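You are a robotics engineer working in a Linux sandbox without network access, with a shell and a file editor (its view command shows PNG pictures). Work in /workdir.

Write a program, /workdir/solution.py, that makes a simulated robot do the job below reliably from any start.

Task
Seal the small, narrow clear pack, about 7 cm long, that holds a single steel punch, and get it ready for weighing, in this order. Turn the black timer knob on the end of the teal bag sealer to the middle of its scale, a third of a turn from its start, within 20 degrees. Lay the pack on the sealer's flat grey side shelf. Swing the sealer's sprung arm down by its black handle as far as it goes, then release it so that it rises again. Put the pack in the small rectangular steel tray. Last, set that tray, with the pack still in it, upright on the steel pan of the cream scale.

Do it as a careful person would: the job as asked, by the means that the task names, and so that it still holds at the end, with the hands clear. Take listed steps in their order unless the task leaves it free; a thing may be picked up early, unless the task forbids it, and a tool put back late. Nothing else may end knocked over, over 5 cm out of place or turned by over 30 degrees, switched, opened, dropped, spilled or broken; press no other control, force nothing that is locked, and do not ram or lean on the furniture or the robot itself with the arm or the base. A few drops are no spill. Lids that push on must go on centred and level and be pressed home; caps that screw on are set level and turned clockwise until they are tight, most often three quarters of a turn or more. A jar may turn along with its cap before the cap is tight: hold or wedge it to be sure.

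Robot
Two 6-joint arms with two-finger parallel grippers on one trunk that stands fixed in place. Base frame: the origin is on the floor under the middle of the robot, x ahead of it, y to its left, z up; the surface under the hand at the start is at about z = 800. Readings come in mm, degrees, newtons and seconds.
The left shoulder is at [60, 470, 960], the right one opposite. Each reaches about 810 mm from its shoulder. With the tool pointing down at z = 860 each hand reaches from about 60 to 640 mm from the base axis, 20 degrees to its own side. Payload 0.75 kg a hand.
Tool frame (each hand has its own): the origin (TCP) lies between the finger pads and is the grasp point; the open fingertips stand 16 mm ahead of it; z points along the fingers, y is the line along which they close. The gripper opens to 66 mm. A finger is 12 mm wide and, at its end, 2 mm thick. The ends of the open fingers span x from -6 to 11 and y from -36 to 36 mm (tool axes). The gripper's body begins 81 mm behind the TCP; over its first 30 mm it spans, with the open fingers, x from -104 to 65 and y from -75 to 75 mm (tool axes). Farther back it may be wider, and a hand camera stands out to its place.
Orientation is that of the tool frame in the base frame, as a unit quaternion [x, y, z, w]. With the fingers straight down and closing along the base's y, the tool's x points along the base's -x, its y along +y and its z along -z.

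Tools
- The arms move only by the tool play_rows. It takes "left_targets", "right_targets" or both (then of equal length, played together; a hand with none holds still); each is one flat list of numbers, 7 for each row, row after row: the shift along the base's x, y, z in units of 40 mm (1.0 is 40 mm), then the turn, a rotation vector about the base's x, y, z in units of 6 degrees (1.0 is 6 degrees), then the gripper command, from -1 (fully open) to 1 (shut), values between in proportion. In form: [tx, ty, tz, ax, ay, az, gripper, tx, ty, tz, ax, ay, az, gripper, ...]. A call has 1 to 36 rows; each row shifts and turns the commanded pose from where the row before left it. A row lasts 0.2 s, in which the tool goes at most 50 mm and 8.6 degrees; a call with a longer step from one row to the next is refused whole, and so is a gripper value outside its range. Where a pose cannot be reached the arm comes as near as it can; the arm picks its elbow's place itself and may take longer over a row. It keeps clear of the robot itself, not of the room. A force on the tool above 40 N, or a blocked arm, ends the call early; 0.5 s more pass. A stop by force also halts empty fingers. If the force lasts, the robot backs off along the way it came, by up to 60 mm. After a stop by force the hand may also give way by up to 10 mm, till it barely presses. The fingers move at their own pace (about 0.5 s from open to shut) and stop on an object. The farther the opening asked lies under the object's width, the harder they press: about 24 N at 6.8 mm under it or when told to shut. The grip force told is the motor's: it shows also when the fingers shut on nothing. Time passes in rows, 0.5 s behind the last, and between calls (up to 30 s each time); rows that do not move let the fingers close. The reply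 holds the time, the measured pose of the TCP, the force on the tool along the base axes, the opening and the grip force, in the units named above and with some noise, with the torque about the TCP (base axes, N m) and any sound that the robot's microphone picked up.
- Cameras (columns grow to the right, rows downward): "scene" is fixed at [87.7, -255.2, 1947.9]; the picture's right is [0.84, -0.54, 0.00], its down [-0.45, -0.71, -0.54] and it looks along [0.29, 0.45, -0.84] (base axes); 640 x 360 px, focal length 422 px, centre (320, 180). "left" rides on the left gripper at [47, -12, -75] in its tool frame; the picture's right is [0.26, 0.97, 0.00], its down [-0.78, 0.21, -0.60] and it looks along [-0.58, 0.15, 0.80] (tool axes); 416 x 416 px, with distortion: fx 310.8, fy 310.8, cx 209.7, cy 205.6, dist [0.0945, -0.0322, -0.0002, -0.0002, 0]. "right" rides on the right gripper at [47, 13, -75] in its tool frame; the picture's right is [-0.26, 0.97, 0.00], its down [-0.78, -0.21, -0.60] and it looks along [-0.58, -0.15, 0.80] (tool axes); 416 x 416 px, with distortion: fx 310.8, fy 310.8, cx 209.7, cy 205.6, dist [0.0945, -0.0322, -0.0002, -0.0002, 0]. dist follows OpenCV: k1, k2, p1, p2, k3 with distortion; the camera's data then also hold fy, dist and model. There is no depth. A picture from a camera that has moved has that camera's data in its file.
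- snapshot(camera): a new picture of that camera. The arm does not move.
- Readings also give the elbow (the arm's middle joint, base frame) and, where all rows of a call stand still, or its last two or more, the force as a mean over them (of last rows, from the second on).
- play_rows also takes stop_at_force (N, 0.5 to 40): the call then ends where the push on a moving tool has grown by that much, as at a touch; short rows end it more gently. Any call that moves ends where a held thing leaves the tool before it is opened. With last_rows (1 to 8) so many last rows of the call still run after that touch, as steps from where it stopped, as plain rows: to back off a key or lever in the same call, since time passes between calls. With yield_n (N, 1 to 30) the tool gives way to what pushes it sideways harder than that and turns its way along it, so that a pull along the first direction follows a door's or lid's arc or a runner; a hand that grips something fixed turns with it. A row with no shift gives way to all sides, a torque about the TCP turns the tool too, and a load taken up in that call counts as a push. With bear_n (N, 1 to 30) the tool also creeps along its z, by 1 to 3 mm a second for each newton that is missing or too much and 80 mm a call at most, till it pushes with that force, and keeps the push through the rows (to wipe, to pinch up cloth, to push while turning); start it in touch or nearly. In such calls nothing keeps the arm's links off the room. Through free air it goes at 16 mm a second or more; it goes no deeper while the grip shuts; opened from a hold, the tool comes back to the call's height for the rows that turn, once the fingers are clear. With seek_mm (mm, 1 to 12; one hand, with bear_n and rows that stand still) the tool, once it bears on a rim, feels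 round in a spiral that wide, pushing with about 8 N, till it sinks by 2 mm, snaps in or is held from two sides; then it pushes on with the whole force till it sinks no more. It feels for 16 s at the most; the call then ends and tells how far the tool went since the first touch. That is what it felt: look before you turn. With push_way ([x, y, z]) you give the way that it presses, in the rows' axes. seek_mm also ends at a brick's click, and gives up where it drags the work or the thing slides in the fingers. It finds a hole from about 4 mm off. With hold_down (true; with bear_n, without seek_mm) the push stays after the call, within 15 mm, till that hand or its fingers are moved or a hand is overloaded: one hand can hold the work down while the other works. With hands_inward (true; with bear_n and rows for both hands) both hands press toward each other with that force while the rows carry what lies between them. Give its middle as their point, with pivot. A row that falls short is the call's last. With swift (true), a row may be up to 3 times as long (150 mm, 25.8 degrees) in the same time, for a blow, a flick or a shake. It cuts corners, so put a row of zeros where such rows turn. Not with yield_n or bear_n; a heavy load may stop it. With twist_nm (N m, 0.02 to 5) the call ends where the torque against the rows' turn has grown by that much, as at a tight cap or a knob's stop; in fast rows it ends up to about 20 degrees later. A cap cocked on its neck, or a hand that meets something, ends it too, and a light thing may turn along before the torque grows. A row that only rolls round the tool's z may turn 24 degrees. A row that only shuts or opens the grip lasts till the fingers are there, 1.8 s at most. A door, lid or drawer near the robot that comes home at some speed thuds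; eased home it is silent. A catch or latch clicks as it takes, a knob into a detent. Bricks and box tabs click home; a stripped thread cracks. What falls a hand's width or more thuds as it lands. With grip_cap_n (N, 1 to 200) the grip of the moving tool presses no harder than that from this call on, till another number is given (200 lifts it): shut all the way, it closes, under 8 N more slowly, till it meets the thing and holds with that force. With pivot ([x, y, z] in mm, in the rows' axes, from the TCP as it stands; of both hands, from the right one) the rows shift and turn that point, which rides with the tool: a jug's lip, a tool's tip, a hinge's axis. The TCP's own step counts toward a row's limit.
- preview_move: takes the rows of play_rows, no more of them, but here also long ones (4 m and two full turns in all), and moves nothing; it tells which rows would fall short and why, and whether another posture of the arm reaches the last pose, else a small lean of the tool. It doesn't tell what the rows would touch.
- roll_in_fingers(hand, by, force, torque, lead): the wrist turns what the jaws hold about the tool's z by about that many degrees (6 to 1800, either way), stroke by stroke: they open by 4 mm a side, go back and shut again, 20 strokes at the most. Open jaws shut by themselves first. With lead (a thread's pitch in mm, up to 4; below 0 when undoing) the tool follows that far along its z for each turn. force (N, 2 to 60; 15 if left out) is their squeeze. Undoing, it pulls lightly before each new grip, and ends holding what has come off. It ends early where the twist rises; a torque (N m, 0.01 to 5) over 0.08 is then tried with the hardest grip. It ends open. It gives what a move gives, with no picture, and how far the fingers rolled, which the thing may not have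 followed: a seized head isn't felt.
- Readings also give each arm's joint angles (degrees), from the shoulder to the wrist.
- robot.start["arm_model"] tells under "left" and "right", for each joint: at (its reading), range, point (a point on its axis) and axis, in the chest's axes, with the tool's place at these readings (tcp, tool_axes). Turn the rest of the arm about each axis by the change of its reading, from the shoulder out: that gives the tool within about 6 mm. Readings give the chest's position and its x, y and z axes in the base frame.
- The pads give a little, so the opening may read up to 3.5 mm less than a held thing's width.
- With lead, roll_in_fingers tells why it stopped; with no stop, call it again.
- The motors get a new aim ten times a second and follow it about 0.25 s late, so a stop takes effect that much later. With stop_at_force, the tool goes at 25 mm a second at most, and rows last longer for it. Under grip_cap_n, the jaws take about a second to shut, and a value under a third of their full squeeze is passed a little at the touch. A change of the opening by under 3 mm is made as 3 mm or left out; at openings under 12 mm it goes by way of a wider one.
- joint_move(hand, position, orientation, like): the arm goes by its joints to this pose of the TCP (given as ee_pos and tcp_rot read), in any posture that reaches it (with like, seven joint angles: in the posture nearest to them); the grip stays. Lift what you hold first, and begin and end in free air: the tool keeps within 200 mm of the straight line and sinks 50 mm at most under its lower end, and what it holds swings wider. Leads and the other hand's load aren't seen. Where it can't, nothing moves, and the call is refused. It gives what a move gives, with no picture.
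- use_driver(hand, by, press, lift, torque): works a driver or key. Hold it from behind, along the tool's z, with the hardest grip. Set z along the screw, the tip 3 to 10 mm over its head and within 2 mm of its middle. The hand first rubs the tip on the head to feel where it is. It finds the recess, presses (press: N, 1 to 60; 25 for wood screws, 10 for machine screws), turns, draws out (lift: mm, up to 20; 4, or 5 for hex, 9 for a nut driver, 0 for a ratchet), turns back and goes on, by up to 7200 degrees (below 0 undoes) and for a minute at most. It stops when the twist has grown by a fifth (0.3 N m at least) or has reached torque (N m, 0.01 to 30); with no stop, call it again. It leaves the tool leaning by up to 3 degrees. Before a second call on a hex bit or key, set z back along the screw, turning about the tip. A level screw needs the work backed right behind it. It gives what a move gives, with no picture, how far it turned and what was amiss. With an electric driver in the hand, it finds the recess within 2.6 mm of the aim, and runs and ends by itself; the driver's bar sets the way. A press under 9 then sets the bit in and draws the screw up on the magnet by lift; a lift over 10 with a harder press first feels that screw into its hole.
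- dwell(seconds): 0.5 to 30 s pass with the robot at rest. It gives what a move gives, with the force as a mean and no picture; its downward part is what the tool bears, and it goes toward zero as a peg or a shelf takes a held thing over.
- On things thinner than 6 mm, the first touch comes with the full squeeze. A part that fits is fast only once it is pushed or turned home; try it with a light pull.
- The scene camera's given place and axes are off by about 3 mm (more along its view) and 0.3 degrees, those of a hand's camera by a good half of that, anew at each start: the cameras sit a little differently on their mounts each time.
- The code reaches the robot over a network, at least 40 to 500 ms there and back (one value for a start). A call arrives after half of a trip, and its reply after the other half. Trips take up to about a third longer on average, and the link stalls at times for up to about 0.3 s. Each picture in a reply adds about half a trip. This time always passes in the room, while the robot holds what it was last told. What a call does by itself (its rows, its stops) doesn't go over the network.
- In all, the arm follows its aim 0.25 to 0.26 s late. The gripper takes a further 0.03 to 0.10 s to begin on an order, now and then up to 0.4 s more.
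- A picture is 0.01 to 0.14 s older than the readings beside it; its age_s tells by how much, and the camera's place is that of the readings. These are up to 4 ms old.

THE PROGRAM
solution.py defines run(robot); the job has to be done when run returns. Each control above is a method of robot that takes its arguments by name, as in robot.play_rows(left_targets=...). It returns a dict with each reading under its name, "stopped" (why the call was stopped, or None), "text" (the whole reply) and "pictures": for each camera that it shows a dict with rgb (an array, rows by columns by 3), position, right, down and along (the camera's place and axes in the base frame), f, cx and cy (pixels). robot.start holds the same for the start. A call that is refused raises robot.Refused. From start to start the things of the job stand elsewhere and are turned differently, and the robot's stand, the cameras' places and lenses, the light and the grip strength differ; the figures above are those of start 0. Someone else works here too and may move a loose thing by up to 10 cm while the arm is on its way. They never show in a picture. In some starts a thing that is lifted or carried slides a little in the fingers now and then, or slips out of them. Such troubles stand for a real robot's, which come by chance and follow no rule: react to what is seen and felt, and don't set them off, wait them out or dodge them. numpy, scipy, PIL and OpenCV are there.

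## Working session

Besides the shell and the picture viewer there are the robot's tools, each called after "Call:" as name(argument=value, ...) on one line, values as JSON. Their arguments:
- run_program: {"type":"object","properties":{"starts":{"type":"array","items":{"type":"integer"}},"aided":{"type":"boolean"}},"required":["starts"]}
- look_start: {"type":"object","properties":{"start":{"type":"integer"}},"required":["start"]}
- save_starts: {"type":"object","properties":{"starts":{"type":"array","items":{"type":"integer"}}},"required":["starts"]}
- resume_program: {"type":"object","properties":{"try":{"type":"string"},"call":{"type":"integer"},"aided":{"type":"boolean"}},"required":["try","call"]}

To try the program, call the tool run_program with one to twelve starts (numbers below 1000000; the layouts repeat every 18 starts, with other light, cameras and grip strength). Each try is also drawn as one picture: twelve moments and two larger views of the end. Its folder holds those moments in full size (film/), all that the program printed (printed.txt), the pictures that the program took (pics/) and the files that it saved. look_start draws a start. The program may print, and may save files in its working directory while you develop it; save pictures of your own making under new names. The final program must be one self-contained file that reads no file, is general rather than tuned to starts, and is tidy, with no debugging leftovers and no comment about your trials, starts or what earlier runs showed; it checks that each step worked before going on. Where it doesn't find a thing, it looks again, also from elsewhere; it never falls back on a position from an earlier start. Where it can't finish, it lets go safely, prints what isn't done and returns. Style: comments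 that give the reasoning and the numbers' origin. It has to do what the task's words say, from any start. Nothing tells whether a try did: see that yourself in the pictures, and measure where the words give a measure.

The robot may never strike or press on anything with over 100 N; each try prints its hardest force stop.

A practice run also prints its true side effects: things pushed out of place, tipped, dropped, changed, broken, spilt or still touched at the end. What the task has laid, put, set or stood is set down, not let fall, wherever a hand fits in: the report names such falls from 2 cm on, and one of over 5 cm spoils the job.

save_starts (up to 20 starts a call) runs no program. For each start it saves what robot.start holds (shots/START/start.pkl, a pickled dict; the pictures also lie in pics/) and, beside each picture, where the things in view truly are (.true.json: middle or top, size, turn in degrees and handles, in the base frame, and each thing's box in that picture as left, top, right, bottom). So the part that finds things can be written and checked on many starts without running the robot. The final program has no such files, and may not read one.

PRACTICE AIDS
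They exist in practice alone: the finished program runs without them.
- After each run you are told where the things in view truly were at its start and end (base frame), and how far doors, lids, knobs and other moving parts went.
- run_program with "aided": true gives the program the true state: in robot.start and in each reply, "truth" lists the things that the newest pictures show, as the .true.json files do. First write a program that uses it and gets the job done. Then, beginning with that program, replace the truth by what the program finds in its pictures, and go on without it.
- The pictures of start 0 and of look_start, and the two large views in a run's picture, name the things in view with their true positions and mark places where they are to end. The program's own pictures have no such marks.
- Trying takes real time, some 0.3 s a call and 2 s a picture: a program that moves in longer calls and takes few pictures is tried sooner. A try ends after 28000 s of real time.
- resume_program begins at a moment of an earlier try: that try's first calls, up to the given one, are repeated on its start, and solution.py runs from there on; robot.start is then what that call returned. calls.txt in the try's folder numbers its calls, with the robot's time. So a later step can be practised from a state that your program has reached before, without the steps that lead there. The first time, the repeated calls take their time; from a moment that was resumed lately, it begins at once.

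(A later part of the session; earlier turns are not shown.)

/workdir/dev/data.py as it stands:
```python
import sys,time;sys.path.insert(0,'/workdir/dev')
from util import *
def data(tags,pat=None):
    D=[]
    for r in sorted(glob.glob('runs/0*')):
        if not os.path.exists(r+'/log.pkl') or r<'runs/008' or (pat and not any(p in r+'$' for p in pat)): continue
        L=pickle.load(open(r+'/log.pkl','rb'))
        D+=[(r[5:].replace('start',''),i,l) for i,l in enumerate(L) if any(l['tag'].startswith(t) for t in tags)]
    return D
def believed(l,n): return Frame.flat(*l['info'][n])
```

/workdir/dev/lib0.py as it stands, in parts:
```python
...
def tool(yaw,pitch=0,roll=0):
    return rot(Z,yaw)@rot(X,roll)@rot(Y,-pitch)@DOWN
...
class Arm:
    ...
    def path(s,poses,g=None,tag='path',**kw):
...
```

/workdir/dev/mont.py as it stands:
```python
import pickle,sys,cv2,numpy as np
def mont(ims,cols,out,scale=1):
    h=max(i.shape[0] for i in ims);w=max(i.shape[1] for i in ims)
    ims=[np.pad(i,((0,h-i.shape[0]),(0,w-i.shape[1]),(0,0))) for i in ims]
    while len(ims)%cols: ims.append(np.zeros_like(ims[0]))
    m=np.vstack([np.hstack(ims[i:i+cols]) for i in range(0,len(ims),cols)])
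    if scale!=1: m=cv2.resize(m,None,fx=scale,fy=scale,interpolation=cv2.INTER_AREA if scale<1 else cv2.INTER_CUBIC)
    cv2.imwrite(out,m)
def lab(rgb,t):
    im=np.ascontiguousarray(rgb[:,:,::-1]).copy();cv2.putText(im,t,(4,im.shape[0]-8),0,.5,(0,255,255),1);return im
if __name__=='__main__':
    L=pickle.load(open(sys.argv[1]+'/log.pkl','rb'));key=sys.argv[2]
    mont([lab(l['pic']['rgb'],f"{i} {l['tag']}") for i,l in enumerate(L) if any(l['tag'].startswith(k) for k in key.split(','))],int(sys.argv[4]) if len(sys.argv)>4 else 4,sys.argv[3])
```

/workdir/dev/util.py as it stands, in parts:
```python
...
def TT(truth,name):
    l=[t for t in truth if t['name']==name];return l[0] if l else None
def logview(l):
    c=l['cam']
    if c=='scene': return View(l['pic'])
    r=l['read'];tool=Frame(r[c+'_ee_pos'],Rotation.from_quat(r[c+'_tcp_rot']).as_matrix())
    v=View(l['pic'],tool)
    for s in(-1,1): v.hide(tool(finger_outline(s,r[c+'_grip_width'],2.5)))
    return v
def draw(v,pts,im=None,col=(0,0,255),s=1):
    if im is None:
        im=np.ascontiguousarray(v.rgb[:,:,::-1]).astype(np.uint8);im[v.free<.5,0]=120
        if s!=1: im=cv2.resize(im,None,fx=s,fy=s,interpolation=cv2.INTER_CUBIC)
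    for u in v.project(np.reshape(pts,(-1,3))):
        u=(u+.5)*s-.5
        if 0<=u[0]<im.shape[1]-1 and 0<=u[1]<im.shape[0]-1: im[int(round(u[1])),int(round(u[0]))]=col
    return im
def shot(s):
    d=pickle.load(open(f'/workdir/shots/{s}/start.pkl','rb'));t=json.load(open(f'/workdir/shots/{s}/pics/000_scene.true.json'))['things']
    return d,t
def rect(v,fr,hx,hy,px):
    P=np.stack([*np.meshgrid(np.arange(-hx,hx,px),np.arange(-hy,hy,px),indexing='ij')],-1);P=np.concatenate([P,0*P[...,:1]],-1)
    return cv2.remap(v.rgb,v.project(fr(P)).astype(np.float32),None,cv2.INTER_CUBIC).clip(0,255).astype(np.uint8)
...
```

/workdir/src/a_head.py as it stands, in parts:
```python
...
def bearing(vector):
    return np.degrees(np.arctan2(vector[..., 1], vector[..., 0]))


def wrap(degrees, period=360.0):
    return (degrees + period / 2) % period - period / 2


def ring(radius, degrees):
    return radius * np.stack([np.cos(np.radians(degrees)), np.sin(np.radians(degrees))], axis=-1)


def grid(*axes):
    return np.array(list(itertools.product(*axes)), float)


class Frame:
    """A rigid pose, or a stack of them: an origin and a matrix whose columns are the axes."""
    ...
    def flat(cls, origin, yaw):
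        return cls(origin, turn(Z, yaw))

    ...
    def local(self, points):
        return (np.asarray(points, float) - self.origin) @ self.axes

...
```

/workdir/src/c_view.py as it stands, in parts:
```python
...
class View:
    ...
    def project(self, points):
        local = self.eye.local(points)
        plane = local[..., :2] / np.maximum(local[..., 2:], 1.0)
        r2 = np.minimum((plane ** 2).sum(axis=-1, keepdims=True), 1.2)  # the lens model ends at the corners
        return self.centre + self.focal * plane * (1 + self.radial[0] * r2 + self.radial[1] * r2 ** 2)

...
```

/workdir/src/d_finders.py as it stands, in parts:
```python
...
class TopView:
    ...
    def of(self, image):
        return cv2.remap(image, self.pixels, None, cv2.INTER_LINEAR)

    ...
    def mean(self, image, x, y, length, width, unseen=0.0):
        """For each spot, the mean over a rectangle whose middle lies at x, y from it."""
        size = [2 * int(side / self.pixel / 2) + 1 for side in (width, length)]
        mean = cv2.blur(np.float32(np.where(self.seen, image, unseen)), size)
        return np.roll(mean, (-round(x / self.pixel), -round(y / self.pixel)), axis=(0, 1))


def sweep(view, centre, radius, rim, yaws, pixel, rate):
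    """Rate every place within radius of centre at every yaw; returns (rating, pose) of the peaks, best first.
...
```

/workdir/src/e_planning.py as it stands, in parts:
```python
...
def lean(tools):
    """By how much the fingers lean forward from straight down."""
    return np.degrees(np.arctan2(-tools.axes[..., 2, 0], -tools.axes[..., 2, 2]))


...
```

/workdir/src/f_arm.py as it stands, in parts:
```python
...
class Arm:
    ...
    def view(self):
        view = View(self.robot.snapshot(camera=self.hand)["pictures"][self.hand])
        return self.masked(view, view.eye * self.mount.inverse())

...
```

View /workdir/pics/p0.png

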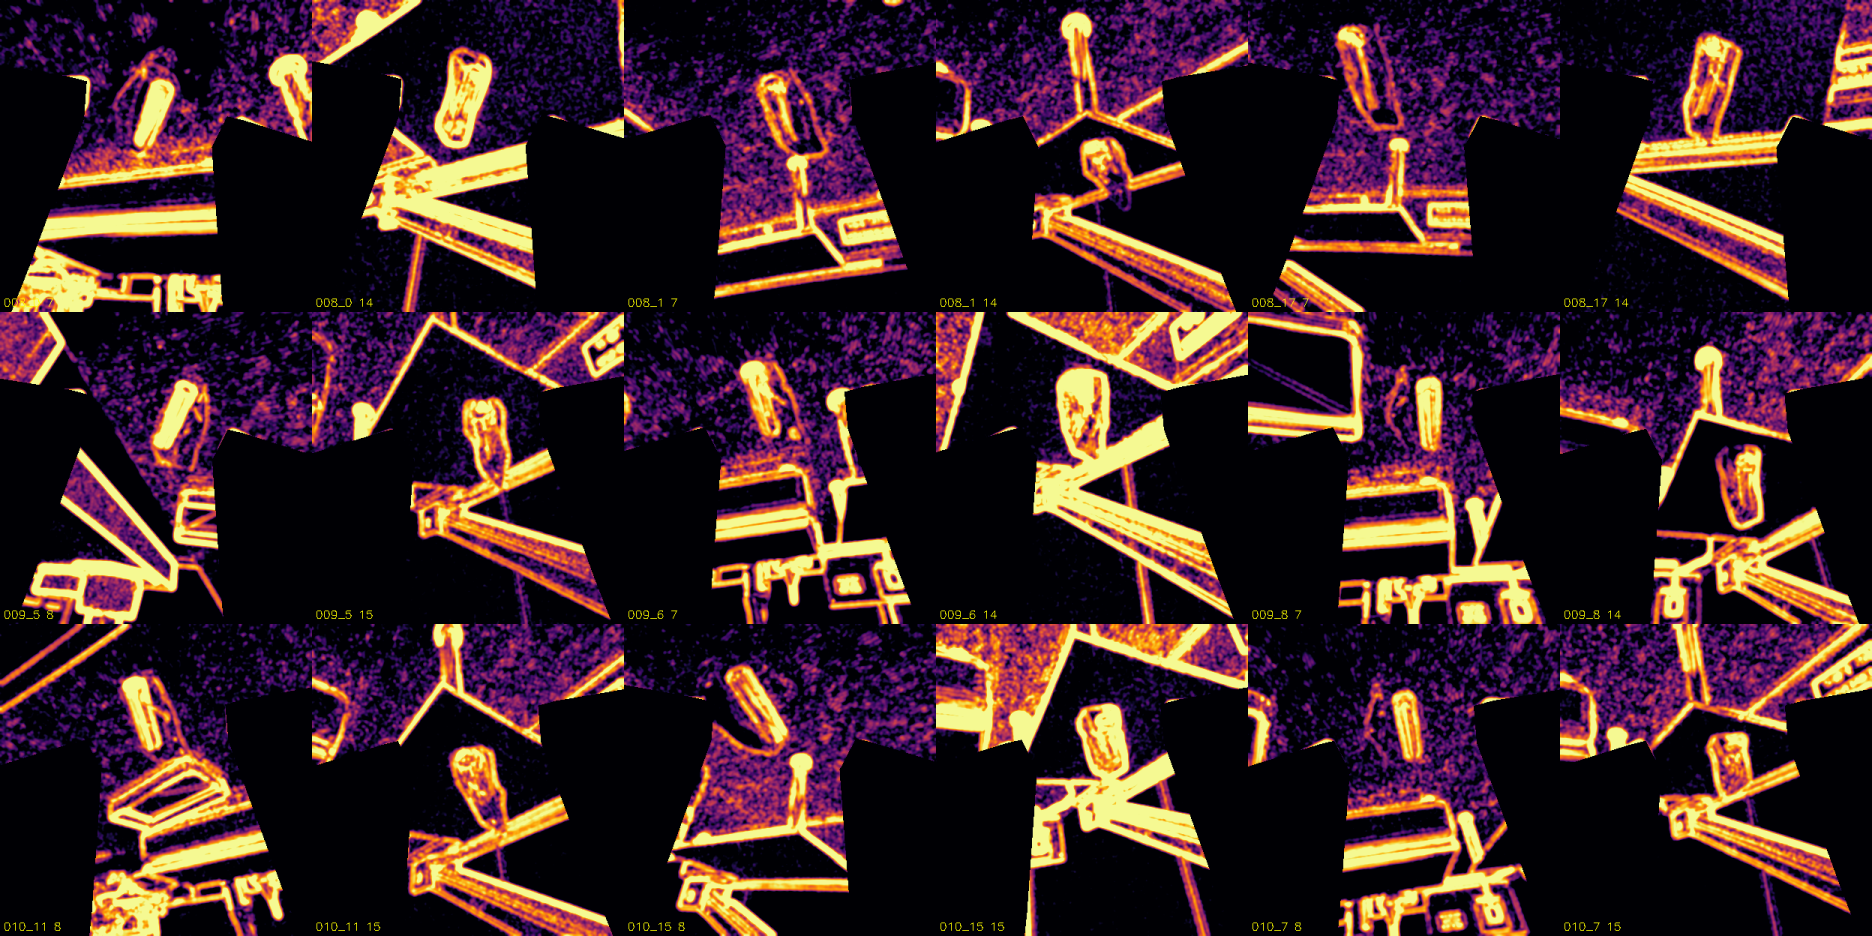

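```bash
cd /workdir && ls runs/010_start7 runs/004_start0; grep -ril -E "dent|crush|squash" runs --include=*.txt | head; cat > dev/t.py <<'EOF'
import sys;sys.path.insert(0,'/workdir/dev')
from data import *
last={}
for r,i,l in data(['']):
    for n in('wrapped punch','small parts tray'):
        t=TT(l['truth'],n)
        if t is None: continue
        c=np.array(t['centre'])
        if (r,n) in last and np.linalg.norm(c-last[r,n])>3: print(r,i,l['tag'],n,last[r,n],c)
        last[r,n]=c
EOF
python3 dev/t.py | grep -v -E "pack70|intray|traylifted|trayheld| 2[12] tray"
```

```text
runs/004_start0:
calls.txt
film
film.png
log.pkl
pics
printed.txt
solution.py

runs/010_start7:
calls.pkl
calls.txt
film
film.png
log.pkl
pics
printed.txt
solution.py
009_6 8 down5 wrapped punch [468.  -2. 808.] [468.  -1. 813.]
010_7 20 down200 wrapped punch [ 441. -179.  820.] [ 469. -177.  814.]
```

```bash
cd /workdir && cat > dev/t.py <<'EOF'
import sys;sys.path.insert(0,'/workdir/dev')
from data import *
last={}
for r,i,l in data(['']):
    if i==0:
        for t in shot(int(r.split('_')[1]))[1]:
            if 'centre' in t: last[r,t['name']]=np.array(t['centre'])
    for t in l['truth']:
        n=t['name']
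        if 'centre' not in t: continue
        c=np.array(t['centre'])
        if (r,n) in last and np.linalg.norm(c-last[r,n])>4: print(r,i,l['tag'],n,last[r,n],c)
        last[r,n]=c
EOF
python3 dev/t.py | grep -v -E "sealer arm"; python3 dev/mont.py runs/010_start7 tray,down200 pics/p0.png 4
```

```text
008_0 9 pack70 wrapped punch [485. 154. 808.] [571. 296. 890.]
008_1 9 pack70 wrapped punch [464. -20. 808.] [508.  95. 890.]
008_17 9 pack70 wrapped punch [426. 107. 808.] [506. 262. 890.]
008_17 16 trayheld wrapped punch [506. 262. 890.] [305. -56. 892.]
008_17 17 intray wrapped punch [305. -56. 892.] [352. -51. 820.]
008_17 20 traylifted wrapped punch [352. -51. 820.] [351. -53. 857.]
008_17 20 traylifted small parts tray [350. -62. 810.] [348. -61. 848.]
008_17 21 tray wrapped punch [351. -53. 857.] [605.  59. 890.]
008_17 21 tray small parts tray [348. -61. 848.] [599.  54. 880.]
009_5 10 pack70 wrapped punch [319. -29. 808.] [472. 108. 891.]
009_5 17 trayheld wrapped punch [472. 108. 891.] [ 295. -231.  882.]
009_5 18 intray wrapped punch [ 295. -231.  882.] [ 321. -206.  820.]
009_5 18 intray small parts tray [ 317. -207.  810.] [ 320. -210.  810.]
009_5 21 traylifted wrapped punch [ 321. -205.  820.] [ 326. -209.  855.]
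009_5 21 traylifted small parts tray [ 320. -209.  810.] [ 324. -212.  845.]
009_5 22 tray wrapped punch [ 326. -209.  855.] [608. -97. 890.]
009_5 22 tray small parts tray [ 324. -212.  845.] [604. -97. 880.]
009_6 8 down5 wrapped punch [468.  -2. 808.] [468.  -1. 813.]
009_6 9 pack70 wrapped punch [468.  -1. 813.] [512. 110. 889.]
009_8 9 pack70 wrapped punch [413. -57. 808.] [466.  31. 891.]
009_8 16 trayheld wrapped punch [466.  31. 891.] [ 334. -178.  883.]
009_8 17 intray wrapped punch [ 334. -178.  883.] [ 356. -154.  820.]
009_8 17 intray small parts tray [ 363. -152.  810.] [ 353. -154.  810.]
009_8 20 traylifted wrapped punch [ 357. -152.  820.] [ 347. -149.  860.]
009_8 20 traylifted small parts tray [ 353. -153.  810.] [ 353. -151.  848.]
009_8 21 tray wrapped punch [ 347. -149.  860.] [ 601. -148.  890.]
009_8 21 tray small parts tray [ 353. -151.  848.] [ 600. -148.  880.]
010_11 10 pack70 wrapped punch [ 371. -179.  808.] [519.   1. 890.]
010_11 17 trayheld wrapped punch [519.   1. 890.] [ 473. -167.  888.]
010_11 18 intray wrapped punch [ 473. -167.  888.] [ 483. -223.  820.]
010_11 18 intray small parts tray [ 483. -226.  810.] [ 478. -228.  810.]
010_11 21 traylifted wrapped punch [ 483. -223.  820.] [ 481. -225.  853.]
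010_11 21 traylifted small parts tray [ 478. -228.  810.] [ 475. -230.  844.]
010_11 22 tray wrapped punch [ 481. -225.  853.] [ 660. -194.  890.]
010_11 22 tray small parts tray [ 475. -230.  844.] [ 655. -193.  880.]
010_15 10 pack70 wrapped punch [429.  23. 808.] [489. 137. 890.]
010_15 17 trayheld wrapped punch [489. 137. 890.] [ 303. -149.  876.]
010_15 18 intray wrapped punch [ 303. -149.  876.] [ 353. -154.  819.]
010_15 21 traylifted wrapped punch [ 354. -154.  819.] [ 351. -154.  855.]
010_15 21 traylifted small parts tray [ 351. -150.  810.] [ 348. -151.  846.]
010_15 22 tray wrapped punch [ 351. -154.  855.] [606. -41. 889.]
010_15 22 tray small parts tray [ 348. -151.  846.] [603. -41. 880.]
010_7 10 pack70 wrapped punch [444. -36. 808.] [514.  94. 891.]
010_7 17 trayheld wrapped punch [514.  94. 891.] [ 408. -141.  888.]
010_7 18 intray wrapped punch [ 408. -141.  888.] [ 441. -179.  820.]
010_7 20 down200 wrapped punch [ 441. -179.  820.] [ 469. -177.  814.]
010_7 21 traylifted wrapped punch [ 469. -177.  814.] [ 459. -172.  851.]
010_7 21 traylifted small parts tray [ 446. -176.  810.] [ 442. -176.  846.]
010_7 22 tray wrapped punch [ 459. -172.  851.] [663. -84. 885.]
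010_7 22 tray small parts tray [ 442. -176.  846.] [652. -97. 880.]
```

View /workdir/pics/p0.png

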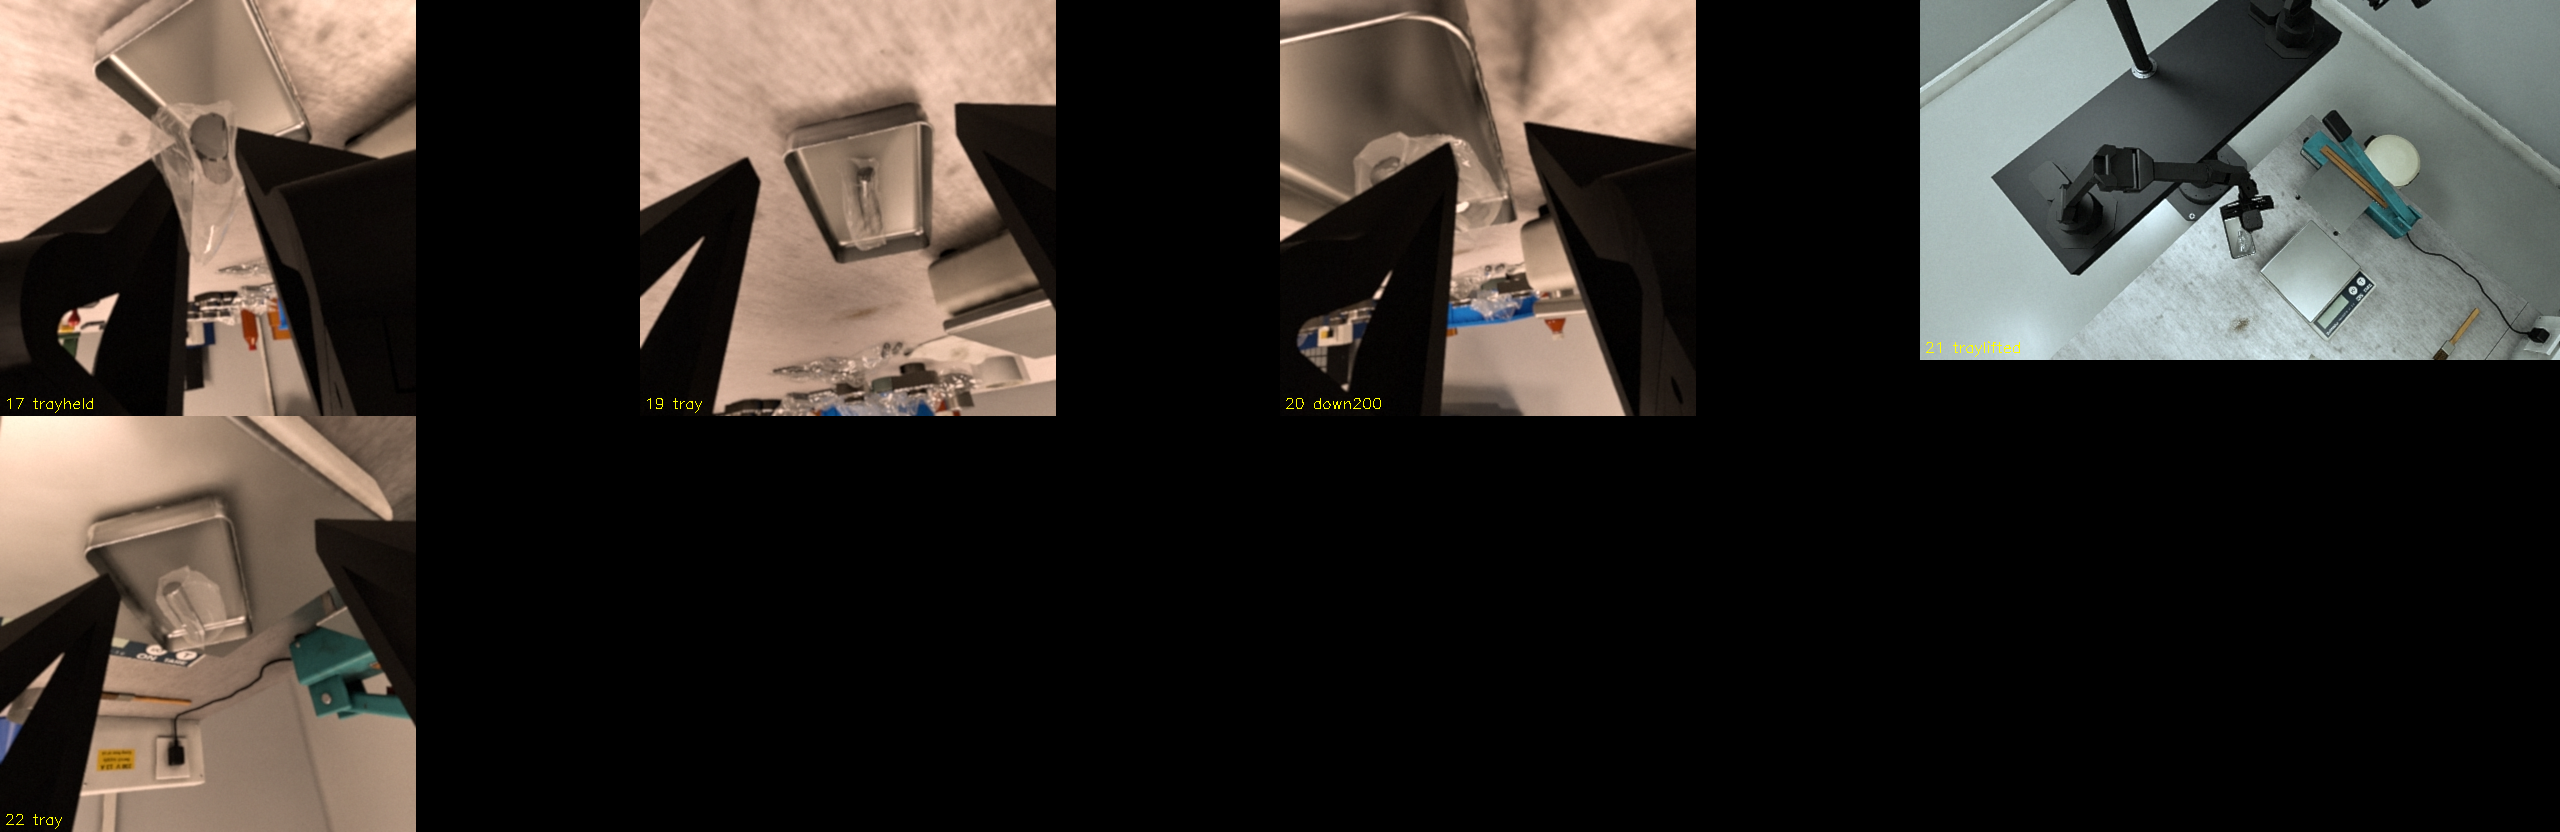

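```bash
cd /workdir && for r in runs/00[2-7]*; do echo == $r; grep -n -o -E ".{0,60}(grip_cap_n|shut\(|force=)[^\n]{0,50}" $r/solution.py | head -8; done; tail -5 runs/006_start2/printed.txt; tail -5 runs/007_start2/printed.txt
```

```text
== runs/002_start11
== runs/003_start0
40:obot.play_rows(right_targets=[0,0,-.125,0,0,0,1]*12,stop_at_force=5);show('touch',r)
== runs/004_start0
== runs/004_start5
== runs/006_start2
88:line(A.cp-[0,0,30],mm=10);A.line(A.cp-[0,0,40],mm=5,stop_at_force=5,tag='touch')
91:    A.line(z+[0,0,15],mm=10);A.line(z-[0,0,10],mm=5,stop_at_force=5,tag='touch');A.grip(66);A.li
96:line(A.cp-[0,0,40],mm=10);A.line(A.cp-[0,0,40],mm=5,stop_at_force=5,tag='touch')
99:    A.line(z+[0,0,15],mm=10);A.line(z-[0,0,10],mm=5,stop_at_force=5,tag='touch');A.grip(30);A.li
== runs/007_start2
85:line(A.cp-[0,0,15],mm=10);A.line(A.cp-[0,0,40],mm=5,stop_at_force=5,tag='touch')
86:            A.line(A.cp+[0,0,4]);A.grip(w,grip_cap_n=cap);pri
89:    A.line(z+[0,0,15],mm=10);A.line(z-[0,0,20],mm=5,stop_at_force=5,tag='touch');A.grip(66);pri
90:        A.grip(66,grip_cap_n=200)
95:line(A.cp-[0,0,40],mm=10);A.line(A.cp-[0,0,40],mm=5,stop_at_force=5,tag='touch')
98:    A.line(z+[0,0,15],mm=10);A.line(z-[0,0,20],mm=5,stop_at_force=5,tag='touch');A.grip(30);A.li
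  File "solution.py", line 86, in run
    d=pk-SH['right'];rad=np.degrees(np.arctan2(d[1],d[0]));yaw=rad+(t['yaw']+90-rad+90)%180-90
                                                                    ~^^^^^^^
KeyError: 'yaw'
 208.4 l a24            p [404.8 205.3 946.7] err [5.3 2.1 8.2] [-0.4 -1.   0.3] f [ 6.1 -0.3 13.9] t [0.2, 0.36, 0.05] w 0.0 q [ 38.2   4.4 110.2  -2.1  42.    4.2]  []
20.3
 209.9 l a26            p [404.3 204.9 936.4] err [ 5.5  1.7 10. ] [-0.6 -1.   0.3] f [ 3.1  1.8 21.2] t [0.33, 0.49, 0.06] w 0.0 q [ 38.3   5.1 111.4  -2.3  39.9   4.5]  ['heard: thud']
22.0
 213.8 l path           p [ 450.8  204.  1091.4] err [-1.6  0.8 -6.4] [ 0.7  0.6 -0. ] f [-15.7   8.9 -11.3] t [-0.19, -0.38, 0.02] w 0.0 q [34.1  9.7 73.7  0.4 77.5 -1.6]  []grep: runs/002_start11/solution.py: No such file or directory
```

```bash
cd /workdir && cat > dev/t.py <<'EOF'
import sys;sys.path.insert(0,'/workdir/dev')
from data import *
def busy_map(view):
    detail=np.abs(cv2.GaussianBlur(view.grey,(0,0),0.8)-cv2.GaussianBlur(view.grey,(0,0),2.0))
    detail=cv2.GaussianBlur(detail,(0,0),1.5)
    return np.log(detail+0.004)
def find(view,expected,radius):
    busy=busy_map(view)
    def rate(top):
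        b=top.of(busy);calm=np.percentile(b[top.seen>0],30) if top.seen.any() else 0;b=np.clip(b-calm,0,1.6)
        bar=[top.mean(b,x,0,20,12,0) for x in(-30,-10,10)]
        end=[top.mean(b,-52,y,14,12,0.5) for y in(-10,0,10)]
        sides=[top.mean(b,-12,y,60,8,0.5) for y in(-19,19)]
        return (np.min(bar,axis=0)+np.mean(bar,axis=0))/2-(np.max(end,axis=0)+np.mean(sides,axis=0))/2
    away=bearing(expected.origin-view.eye.origin)
    yaw=away+wrap(expected.yaw-away,180)
    return [(r,p+-8*Z) for r,p in sweep(view,expected.origin+8*Z,radius,65,yaw+np.arange(-30,31,5),1.0,rate)],busy
ims=[]
for r,i,l in data(['pack55']):
    v=logview(l);e=believed(l,'pack');t0=time.time()
    c,busy=find(v,e,45)
    print(r,i,[('%.2f'%a,e.local(p.origin)[:2].round(),round(wrap(p.yaw-e.yaw,180))) for a,p in c[:3]],'%.1f'%(time.time()-t0))
    p=c[0][1];im=rect(v,p+8*Z,80,50,.5)[:,:,::-1].copy()
    cv2.rectangle(im,(100-12,160-58),(100+12,160+58),(0,0,255),1)
    v.rgb=np.repeat(((busy+5.2)*90*v.free)[...,None],3,2)
    ims+=[np.hstack([lab(im[:,:,::-1],f'{r} {i}'),rect(v,p+8*Z,80,50,.5)])]
mont(ims,5,'pics/p0.png')
EOF
python3 dev/t.py
```

```text
008_0 7 [('1.25', array([-11.,  -5.]), 0), ('0.02', array([-1., 45.]), -10)] 0.1
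008_0 14 [('1.18', array([-0., -2.]), -5), ('0.51', array([-34.,  -1.]), 0)] 0.1
008_1 7 [('0.94', array([  7., -10.]), -10), ('0.30', array([ 43., -10.]), -5), ('0.22', array([-20., -10.]), 30)] 0.1
008_1 14 [('1.22', array([9., 9.]), 0), ('0.41', array([37.,  1.]), -25), ('0.40', array([-21.,  17.]), -15)] 0.2
008_17 7 [('0.74', array([-2., -5.]), -10), ('0.24', array([40.,  6.]), 30), ('0.13', array([21., 22.]), -15)] 0.1
008_17 14 [('1.04', array([4., 4.]), -5), ('0.40', array([-30.,   8.]), 10)] 0.1
009_5 8 [('1.32', array([5., 0.]), 0), ('0.49', array([41.,  4.]), 30), ('0.26', array([-25.,   2.]), -30)] 0.1
009_5 15 [('1.30', array([-1., -1.]), -10), ('0.35', array([-33.,   5.]), -15), ('0.33', array([ 33., -10.]), -20)] 0.1
009_6 7 [('1.26', array([-11., -17.]), -5), ('0.65', array([18., 32.]), 5), ('0.10', array([-11.,  30.]), 25)] 0.1
009_6 14 [('0.86', array([-35., -24.]), -20), ('0.85', array([18.,  8.]), 30), ('0.36', array([-22.,  21.]), 10)] 0.1
009_8 7 [('1.34', array([-10.,  -7.]), -10), ('0.30', array([-36.,  -9.]), 25), ('0.23', array([10., 41.]), -15)] 0.1
009_8 14 [('1.04', array([-10.,  -6.]), 5), ('0.53', array([25., -7.]), -25), ('0.48', array([-43.,   1.]), 30)] 0.1
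010_11 8 [('1.36', array([  3., -12.]), -5), ('0.37', array([39., -9.]), 30), ('0.29', array([-24., -10.]), 10)] 0.2
010_11 15 [('1.26', array([8., 5.]), 0), ('0.41', array([39., -1.]), -30), ('0.26', array([-42.,   5.]), -30)] 0.1
010_15 8 [('1.31', array([-15., -11.]), -5), ('0.17', array([-36.,  23.]), 25), ('0.04', array([-11.,  32.]), -10)] 0.2
010_15 15 [('1.25', array([ 5., -9.]), 0), ('0.46', array([-26., -10.]), 0), ('0.12', array([41.,  2.]), 20)] 0.2
010_7 8 [('1.29', array([-15.,   6.]), -10), ('0.16', array([ 8., 34.]), -30), ('0.14', array([-19.,  37.]), 0)] 0.1
010_7 15 [('0.99', array([24., -3.]), 10), ('0.89', array([-37., -22.]), -25), ('0.35', array([-35.,   4.]), 30)] 0.1
```

View /workdir/pics/p0.png

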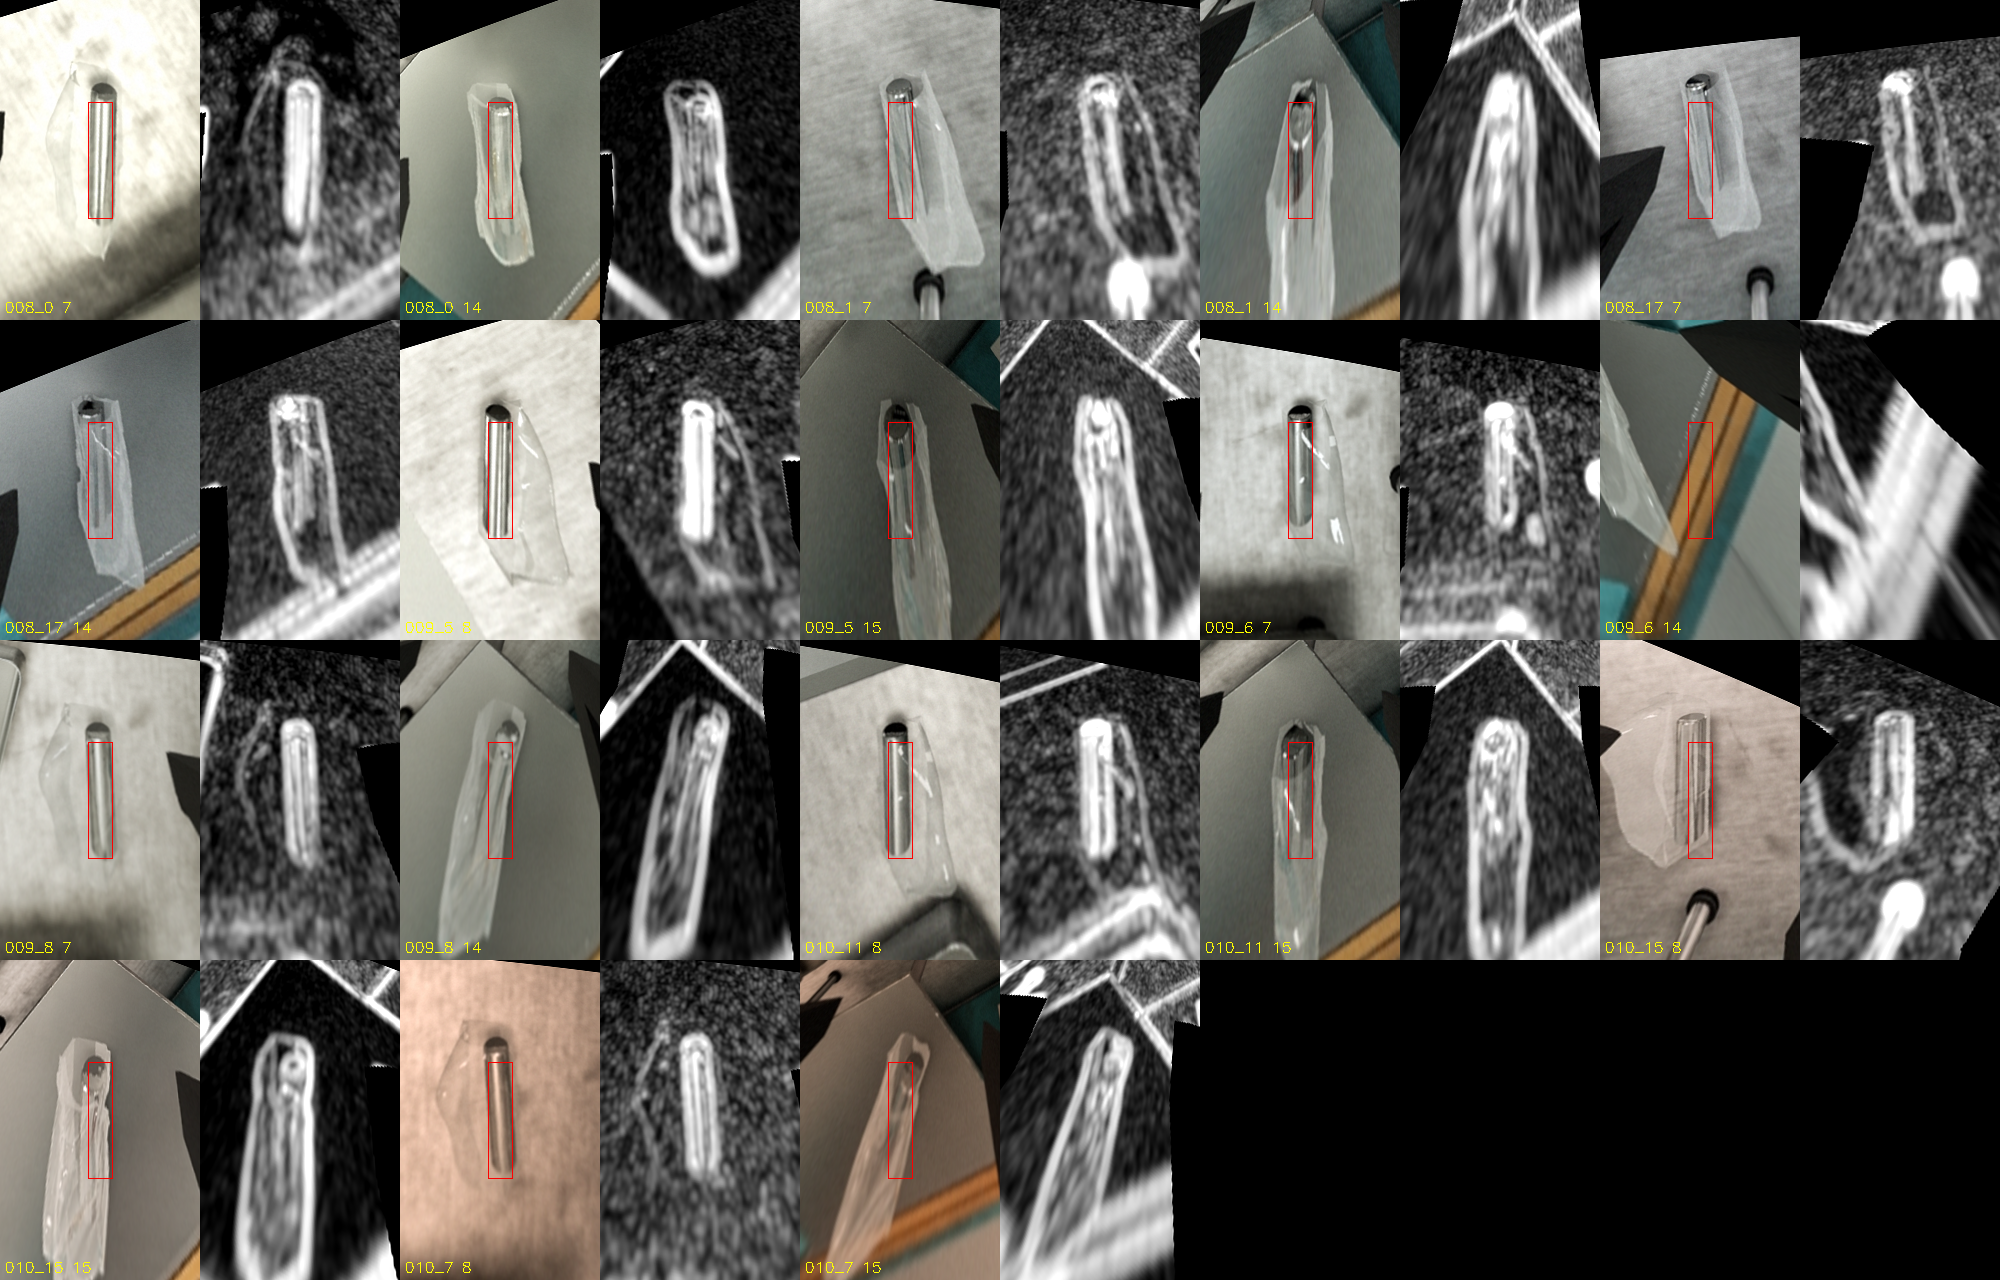

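```bash
cd /workdir && cat > dev/t.py <<'EOF'
import sys;sys.path.insert(0,'/workdir/dev')
from data import *
ims=[]
for r,i,l in data(['pack55']):
    v=logview(l);e=believed(l,'pack')
    u=v.project(e.origin+10*Z).astype(int)
    pad=np.pad(l['pic']['rgb'],((200,200),(200,200),(0,0)))
    im=pad[u[1]+200-85:u[1]+200+75,u[0]+200-70:u[0]+200+70].astype(float)
    lo,hi=np.percentile(im,[1,99.5]);im=((im-lo)/(hi-lo)*255).clip(0,255).astype(np.uint8)
    d=e.origin-v.eye.origin
    ims.append(lab(cv2.resize(im,None,fx=2.4,fy=2.4,interpolation=cv2.INTER_CUBIC),f'{r} {i} el{np.degrees(np.arcsin(-d[2]/np.linalg.norm(d))):.0f} d{np.linalg.norm(d):.0f} p{lean(v.tool):.0f}'))
mont(ims,6,'pics/p0.png')
EOF
python3 dev/t.py
```

```text
(no output)
```

View /workdir/pics/p0.png

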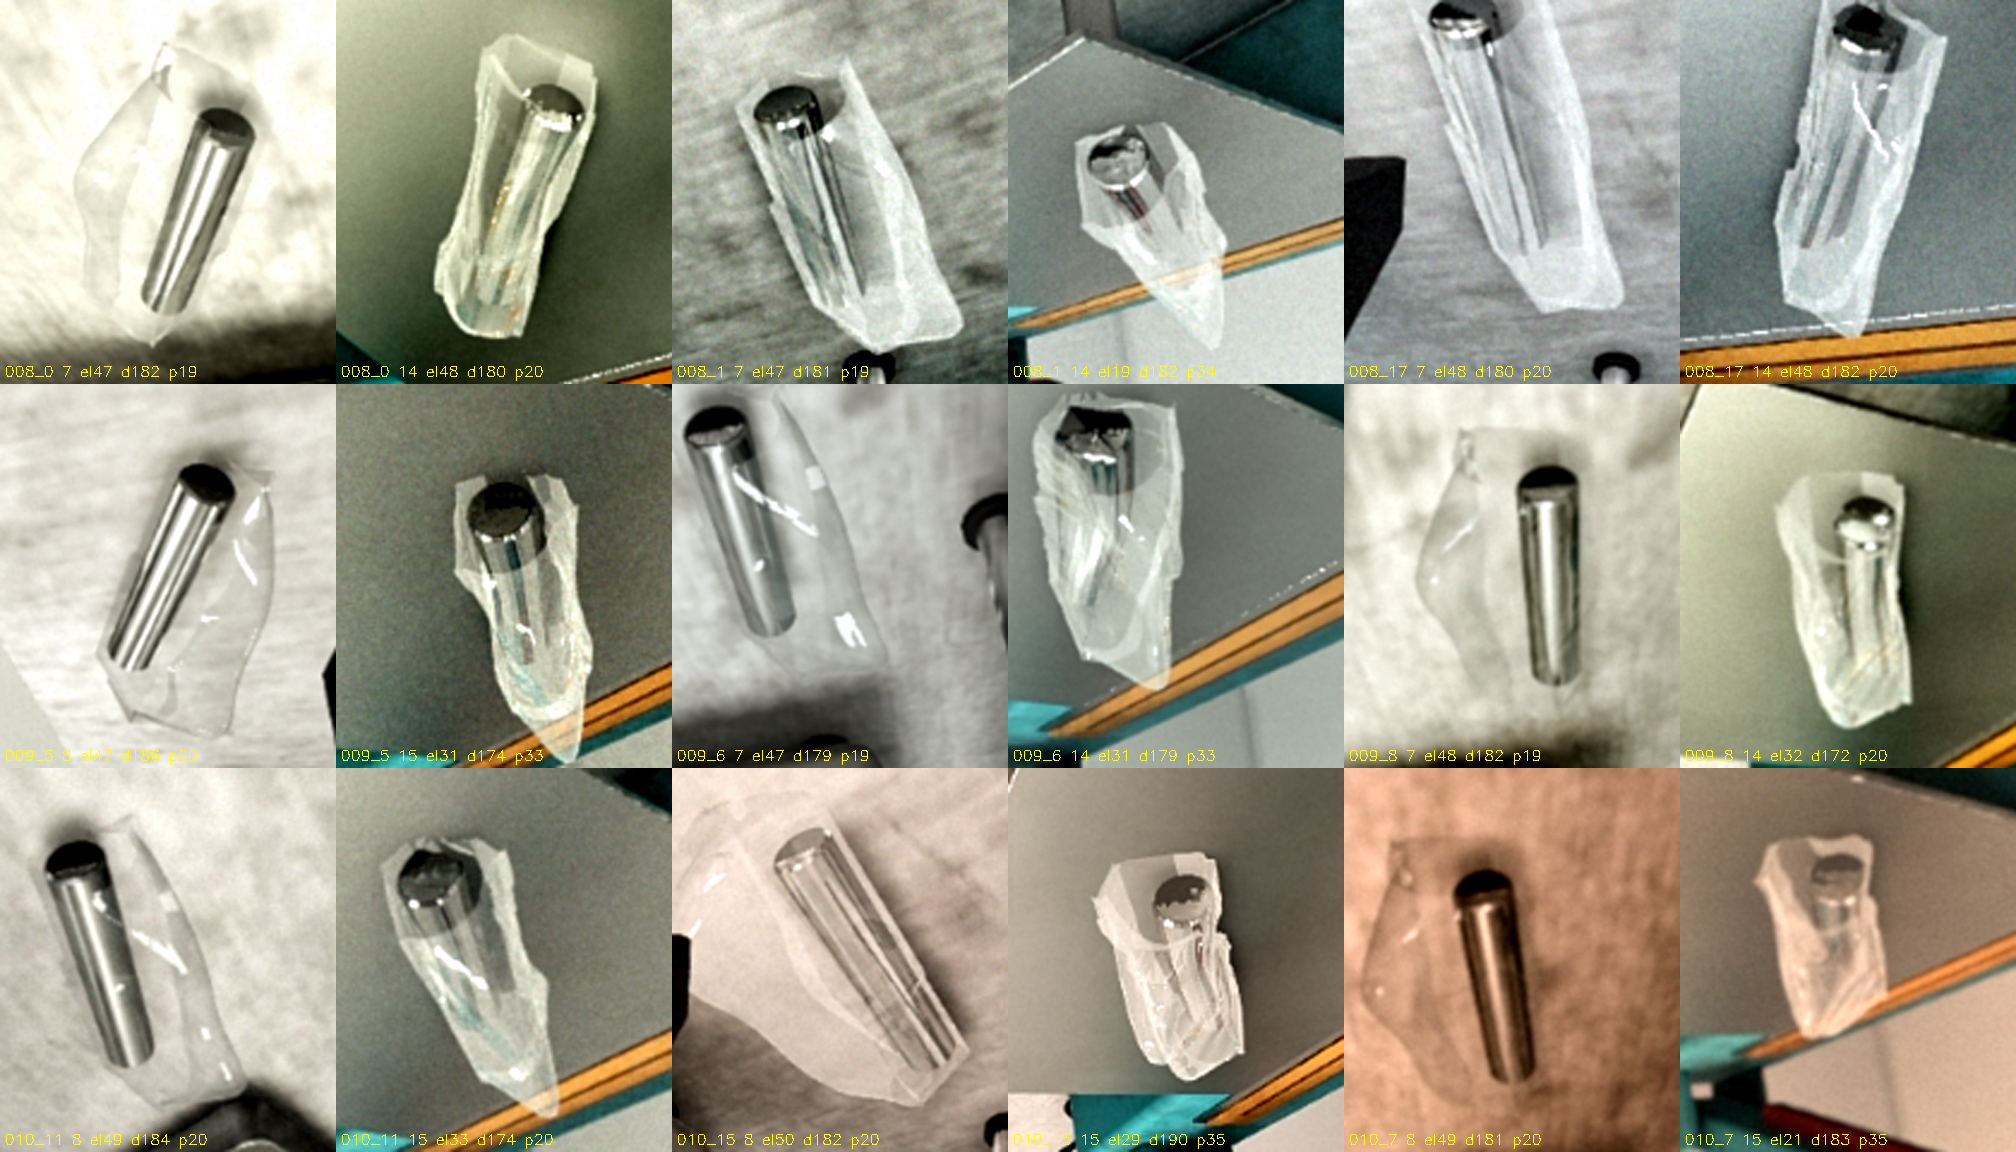

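```bash
cd /workdir && cat > dev/t.py <<'EOF'
import sys;sys.path.insert(0,'/workdir/dev')
from data import *
R=float(sys.argv[1]);RI=float(sys.argv[2])
def find_end(view,pack):
    grey=cv2.GaussianBlur(view.grey,(0,0),1.3)
    gy,gx=np.gradient(grey)
    size=np.hypot(gx,gy)+0.006
    # doubled angle field
    c,s=(gx**2-gy**2)/size**2*view.free,2*gx*gy/size**2*view.free
    c,s=cv2.GaussianBlur(c,(0,0),.7),cv2.GaussianBlur(s,(0,0),.7)
    spots=grid(np.arange(-26,27,1.5),np.arange(-20,20.1,0.4),np.arange(3,15,0.4))+[-29,0,0]
    centres=pack(spots)
    u=view.project(centres);keep=(u>5).all(1)&(u<410).all(1);spots,centres,u=spots[keep],centres[keep],u[keep]
    ay=view.project(centres+pack.axes[:,1])-u;az=view.project(centres+Z)-u
    tot=0
    for a in np.arange(0,360,10):
        ca,sa=ring(1.,a);t=-sa*ay+ca*az;t/=np.linalg.norm(t,axis=1,keepdims=True)
        for r,w in((R,1),(RI,1)) if RI else ((R,1),):
            p=np.rint(u+r*(ca*ay+sa*az)).astype(int).clip(0,415)
            tot=tot+(c[p[:,1],p[:,0]]*(t[:,1]**2-t[:,0]**2)-2*s[p[:,1],p[:,0]]*t[:,0]*t[:,1])/36/(2 if RI else 1)
    b=tot.argmax();far=np.linalg.norm(u-u[b],axis=1)>20
    return spots[b],tot[b],tot[far].max(),tot[np.abs(spots[:,0]-spots[b,0])>6].max()
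ims=[]
for r,i,l in data(['down5']):
    v=logview(l);e=believed(l,'pack');t0=time.time()
    tips=v.tool(grid((-6,6),(-28,28),(16,)));lv=tips[:,2].min()
    c=v.tool([0,0,8]);fr=Frame.flat([*c[:2],lv],bearing(v.tool.axes[:,1])-90)
    sp,a,b,c2=find_end(v,fr)
    print(r,i,'pitch%.0f'%lean(v.tool),sp+[29,0,0],'%.2f %.2f %.2f'%(a,b,c2),'%.1f'%(time.time()-t0))
    im=draw(v,fr(sp+np.c_[np.zeros(72),ring(R,np.arange(0,360,5))]),s=2);u=(v.project(fr(sp))*2).astype(int)
    im=np.pad(im,((200,200),(200,200),(0,0)))[u[1]+60:u[1]+380,u[0]+40:u[0]+360]
    ims.append(lab(im[:,:,::-1],f'{r} {i}'))
mont(ims,6,'pics/p0.png')
EOF
python3 dev/t.py 6.2 5.3; python3 dev/t.py 6.0 0
```

```text
008_0 8 pitch0 [ 4.   4.  12.2] 0.49 0.21 0.21 0.3
008_1 8 pitch36 [ -9.5 -10.    4.6] 0.51 0.28 0.35 0.3
008_17 8 pitch15 [-8.  -1.2  8.2] 0.47 0.26 0.23 0.3
008_17 15 pitch25 [-6.5 -4.8  7.8] 0.48 0.26 0.26 0.3
009_5 9 pitch26 [ 1. -4.  3.] 0.65 0.27 0.40 0.3
009_5 16 pitch45 [-5.  8.  5.] 0.49 0.29 0.41 0.4
009_6 8 pitch51 [26.5 -2.  12.6] 0.44 0.32 0.34 0.4
009_6 15 pitch52 [-17.  -14.4   4.6] 0.30 0.24 0.26 0.3
009_8 8 pitch30 [ 2.5 14.8  3.4] 0.39 0.24 0.27 0.3
009_8 15 pitch32 [ 4.  10.4  3. ] 0.43 0.19 0.36 0.3
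010_11 9 pitch30 [  2.5 -12.    3. ] 0.53 0.38 0.47 0.3
010_11 16 pitch29 [-3.5 -9.6  9. ] 0.44 0.21 0.27 0.3
010_15 9 pitch6 [4.  4.4 5. ] 0.38 0.26 0.26 0.3
010_15 16 pitch54 [1. 8. 5.] 0.46 0.25 0.40 0.4
010_7 9 pitch35 [4.  6.8 7.4] 0.52 0.28 0.38 0.4
010_7 16 pitch49 [11.5 10.4  4.6] 0.41 0.29 0.39 0.4
008_0 8 pitch0 [ 4.   4.  12.2] 0.59 0.25 0.25 0.2
008_1 8 pitch36 [-11.   -9.2   6.6] 0.67 0.38 0.39 0.3
008_17 8 pitch15 [-6.5 -1.2  4.2] 0.52 0.37 0.28 0.2
008_17 15 pitch25 [-9.5 -4.8 13. ] 0.58 0.32 0.40 0.2
009_5 9 pitch26 [ 1.  -4.4  3. ] 0.73 0.30 0.52 0.2
009_5 16 pitch45 [-5.   8.   5.4] 0.59 0.41 0.44 0.3
009_6 8 pitch51 [26.5 -1.6 12.2] 0.45 0.37 0.37 0.3
009_6 15 pitch52 [-18.5 -13.6   5.4] 0.37 0.30 0.31 0.3
009_8 8 pitch30 [ 1.  14.4  5.4] 0.52 0.27 0.27 0.3
009_8 15 pitch32 [ 1.  10.4  6.2] 0.48 0.25 0.38 0.3
010_11 9 pitch30 [-6.5 -7.6 12.6] 0.59 0.41 0.57 0.2
010_11 16 pitch29 [ -0.5 -11.2   5.8] 0.57 0.27 0.46 0.2
010_15 9 pitch6 [4.  4.4 5. ] 0.36 0.27 0.27 0.2
010_15 16 pitch54 [1.  8.  5.4] 0.53 0.30 0.44 0.2
010_7 9 pitch35 [5.5 6.8 6.6] 0.62 0.31 0.32 0.2
010_7 16 pitch49 [5.5 9.6 7. ] 0.51 0.34 0.51 0.2
```

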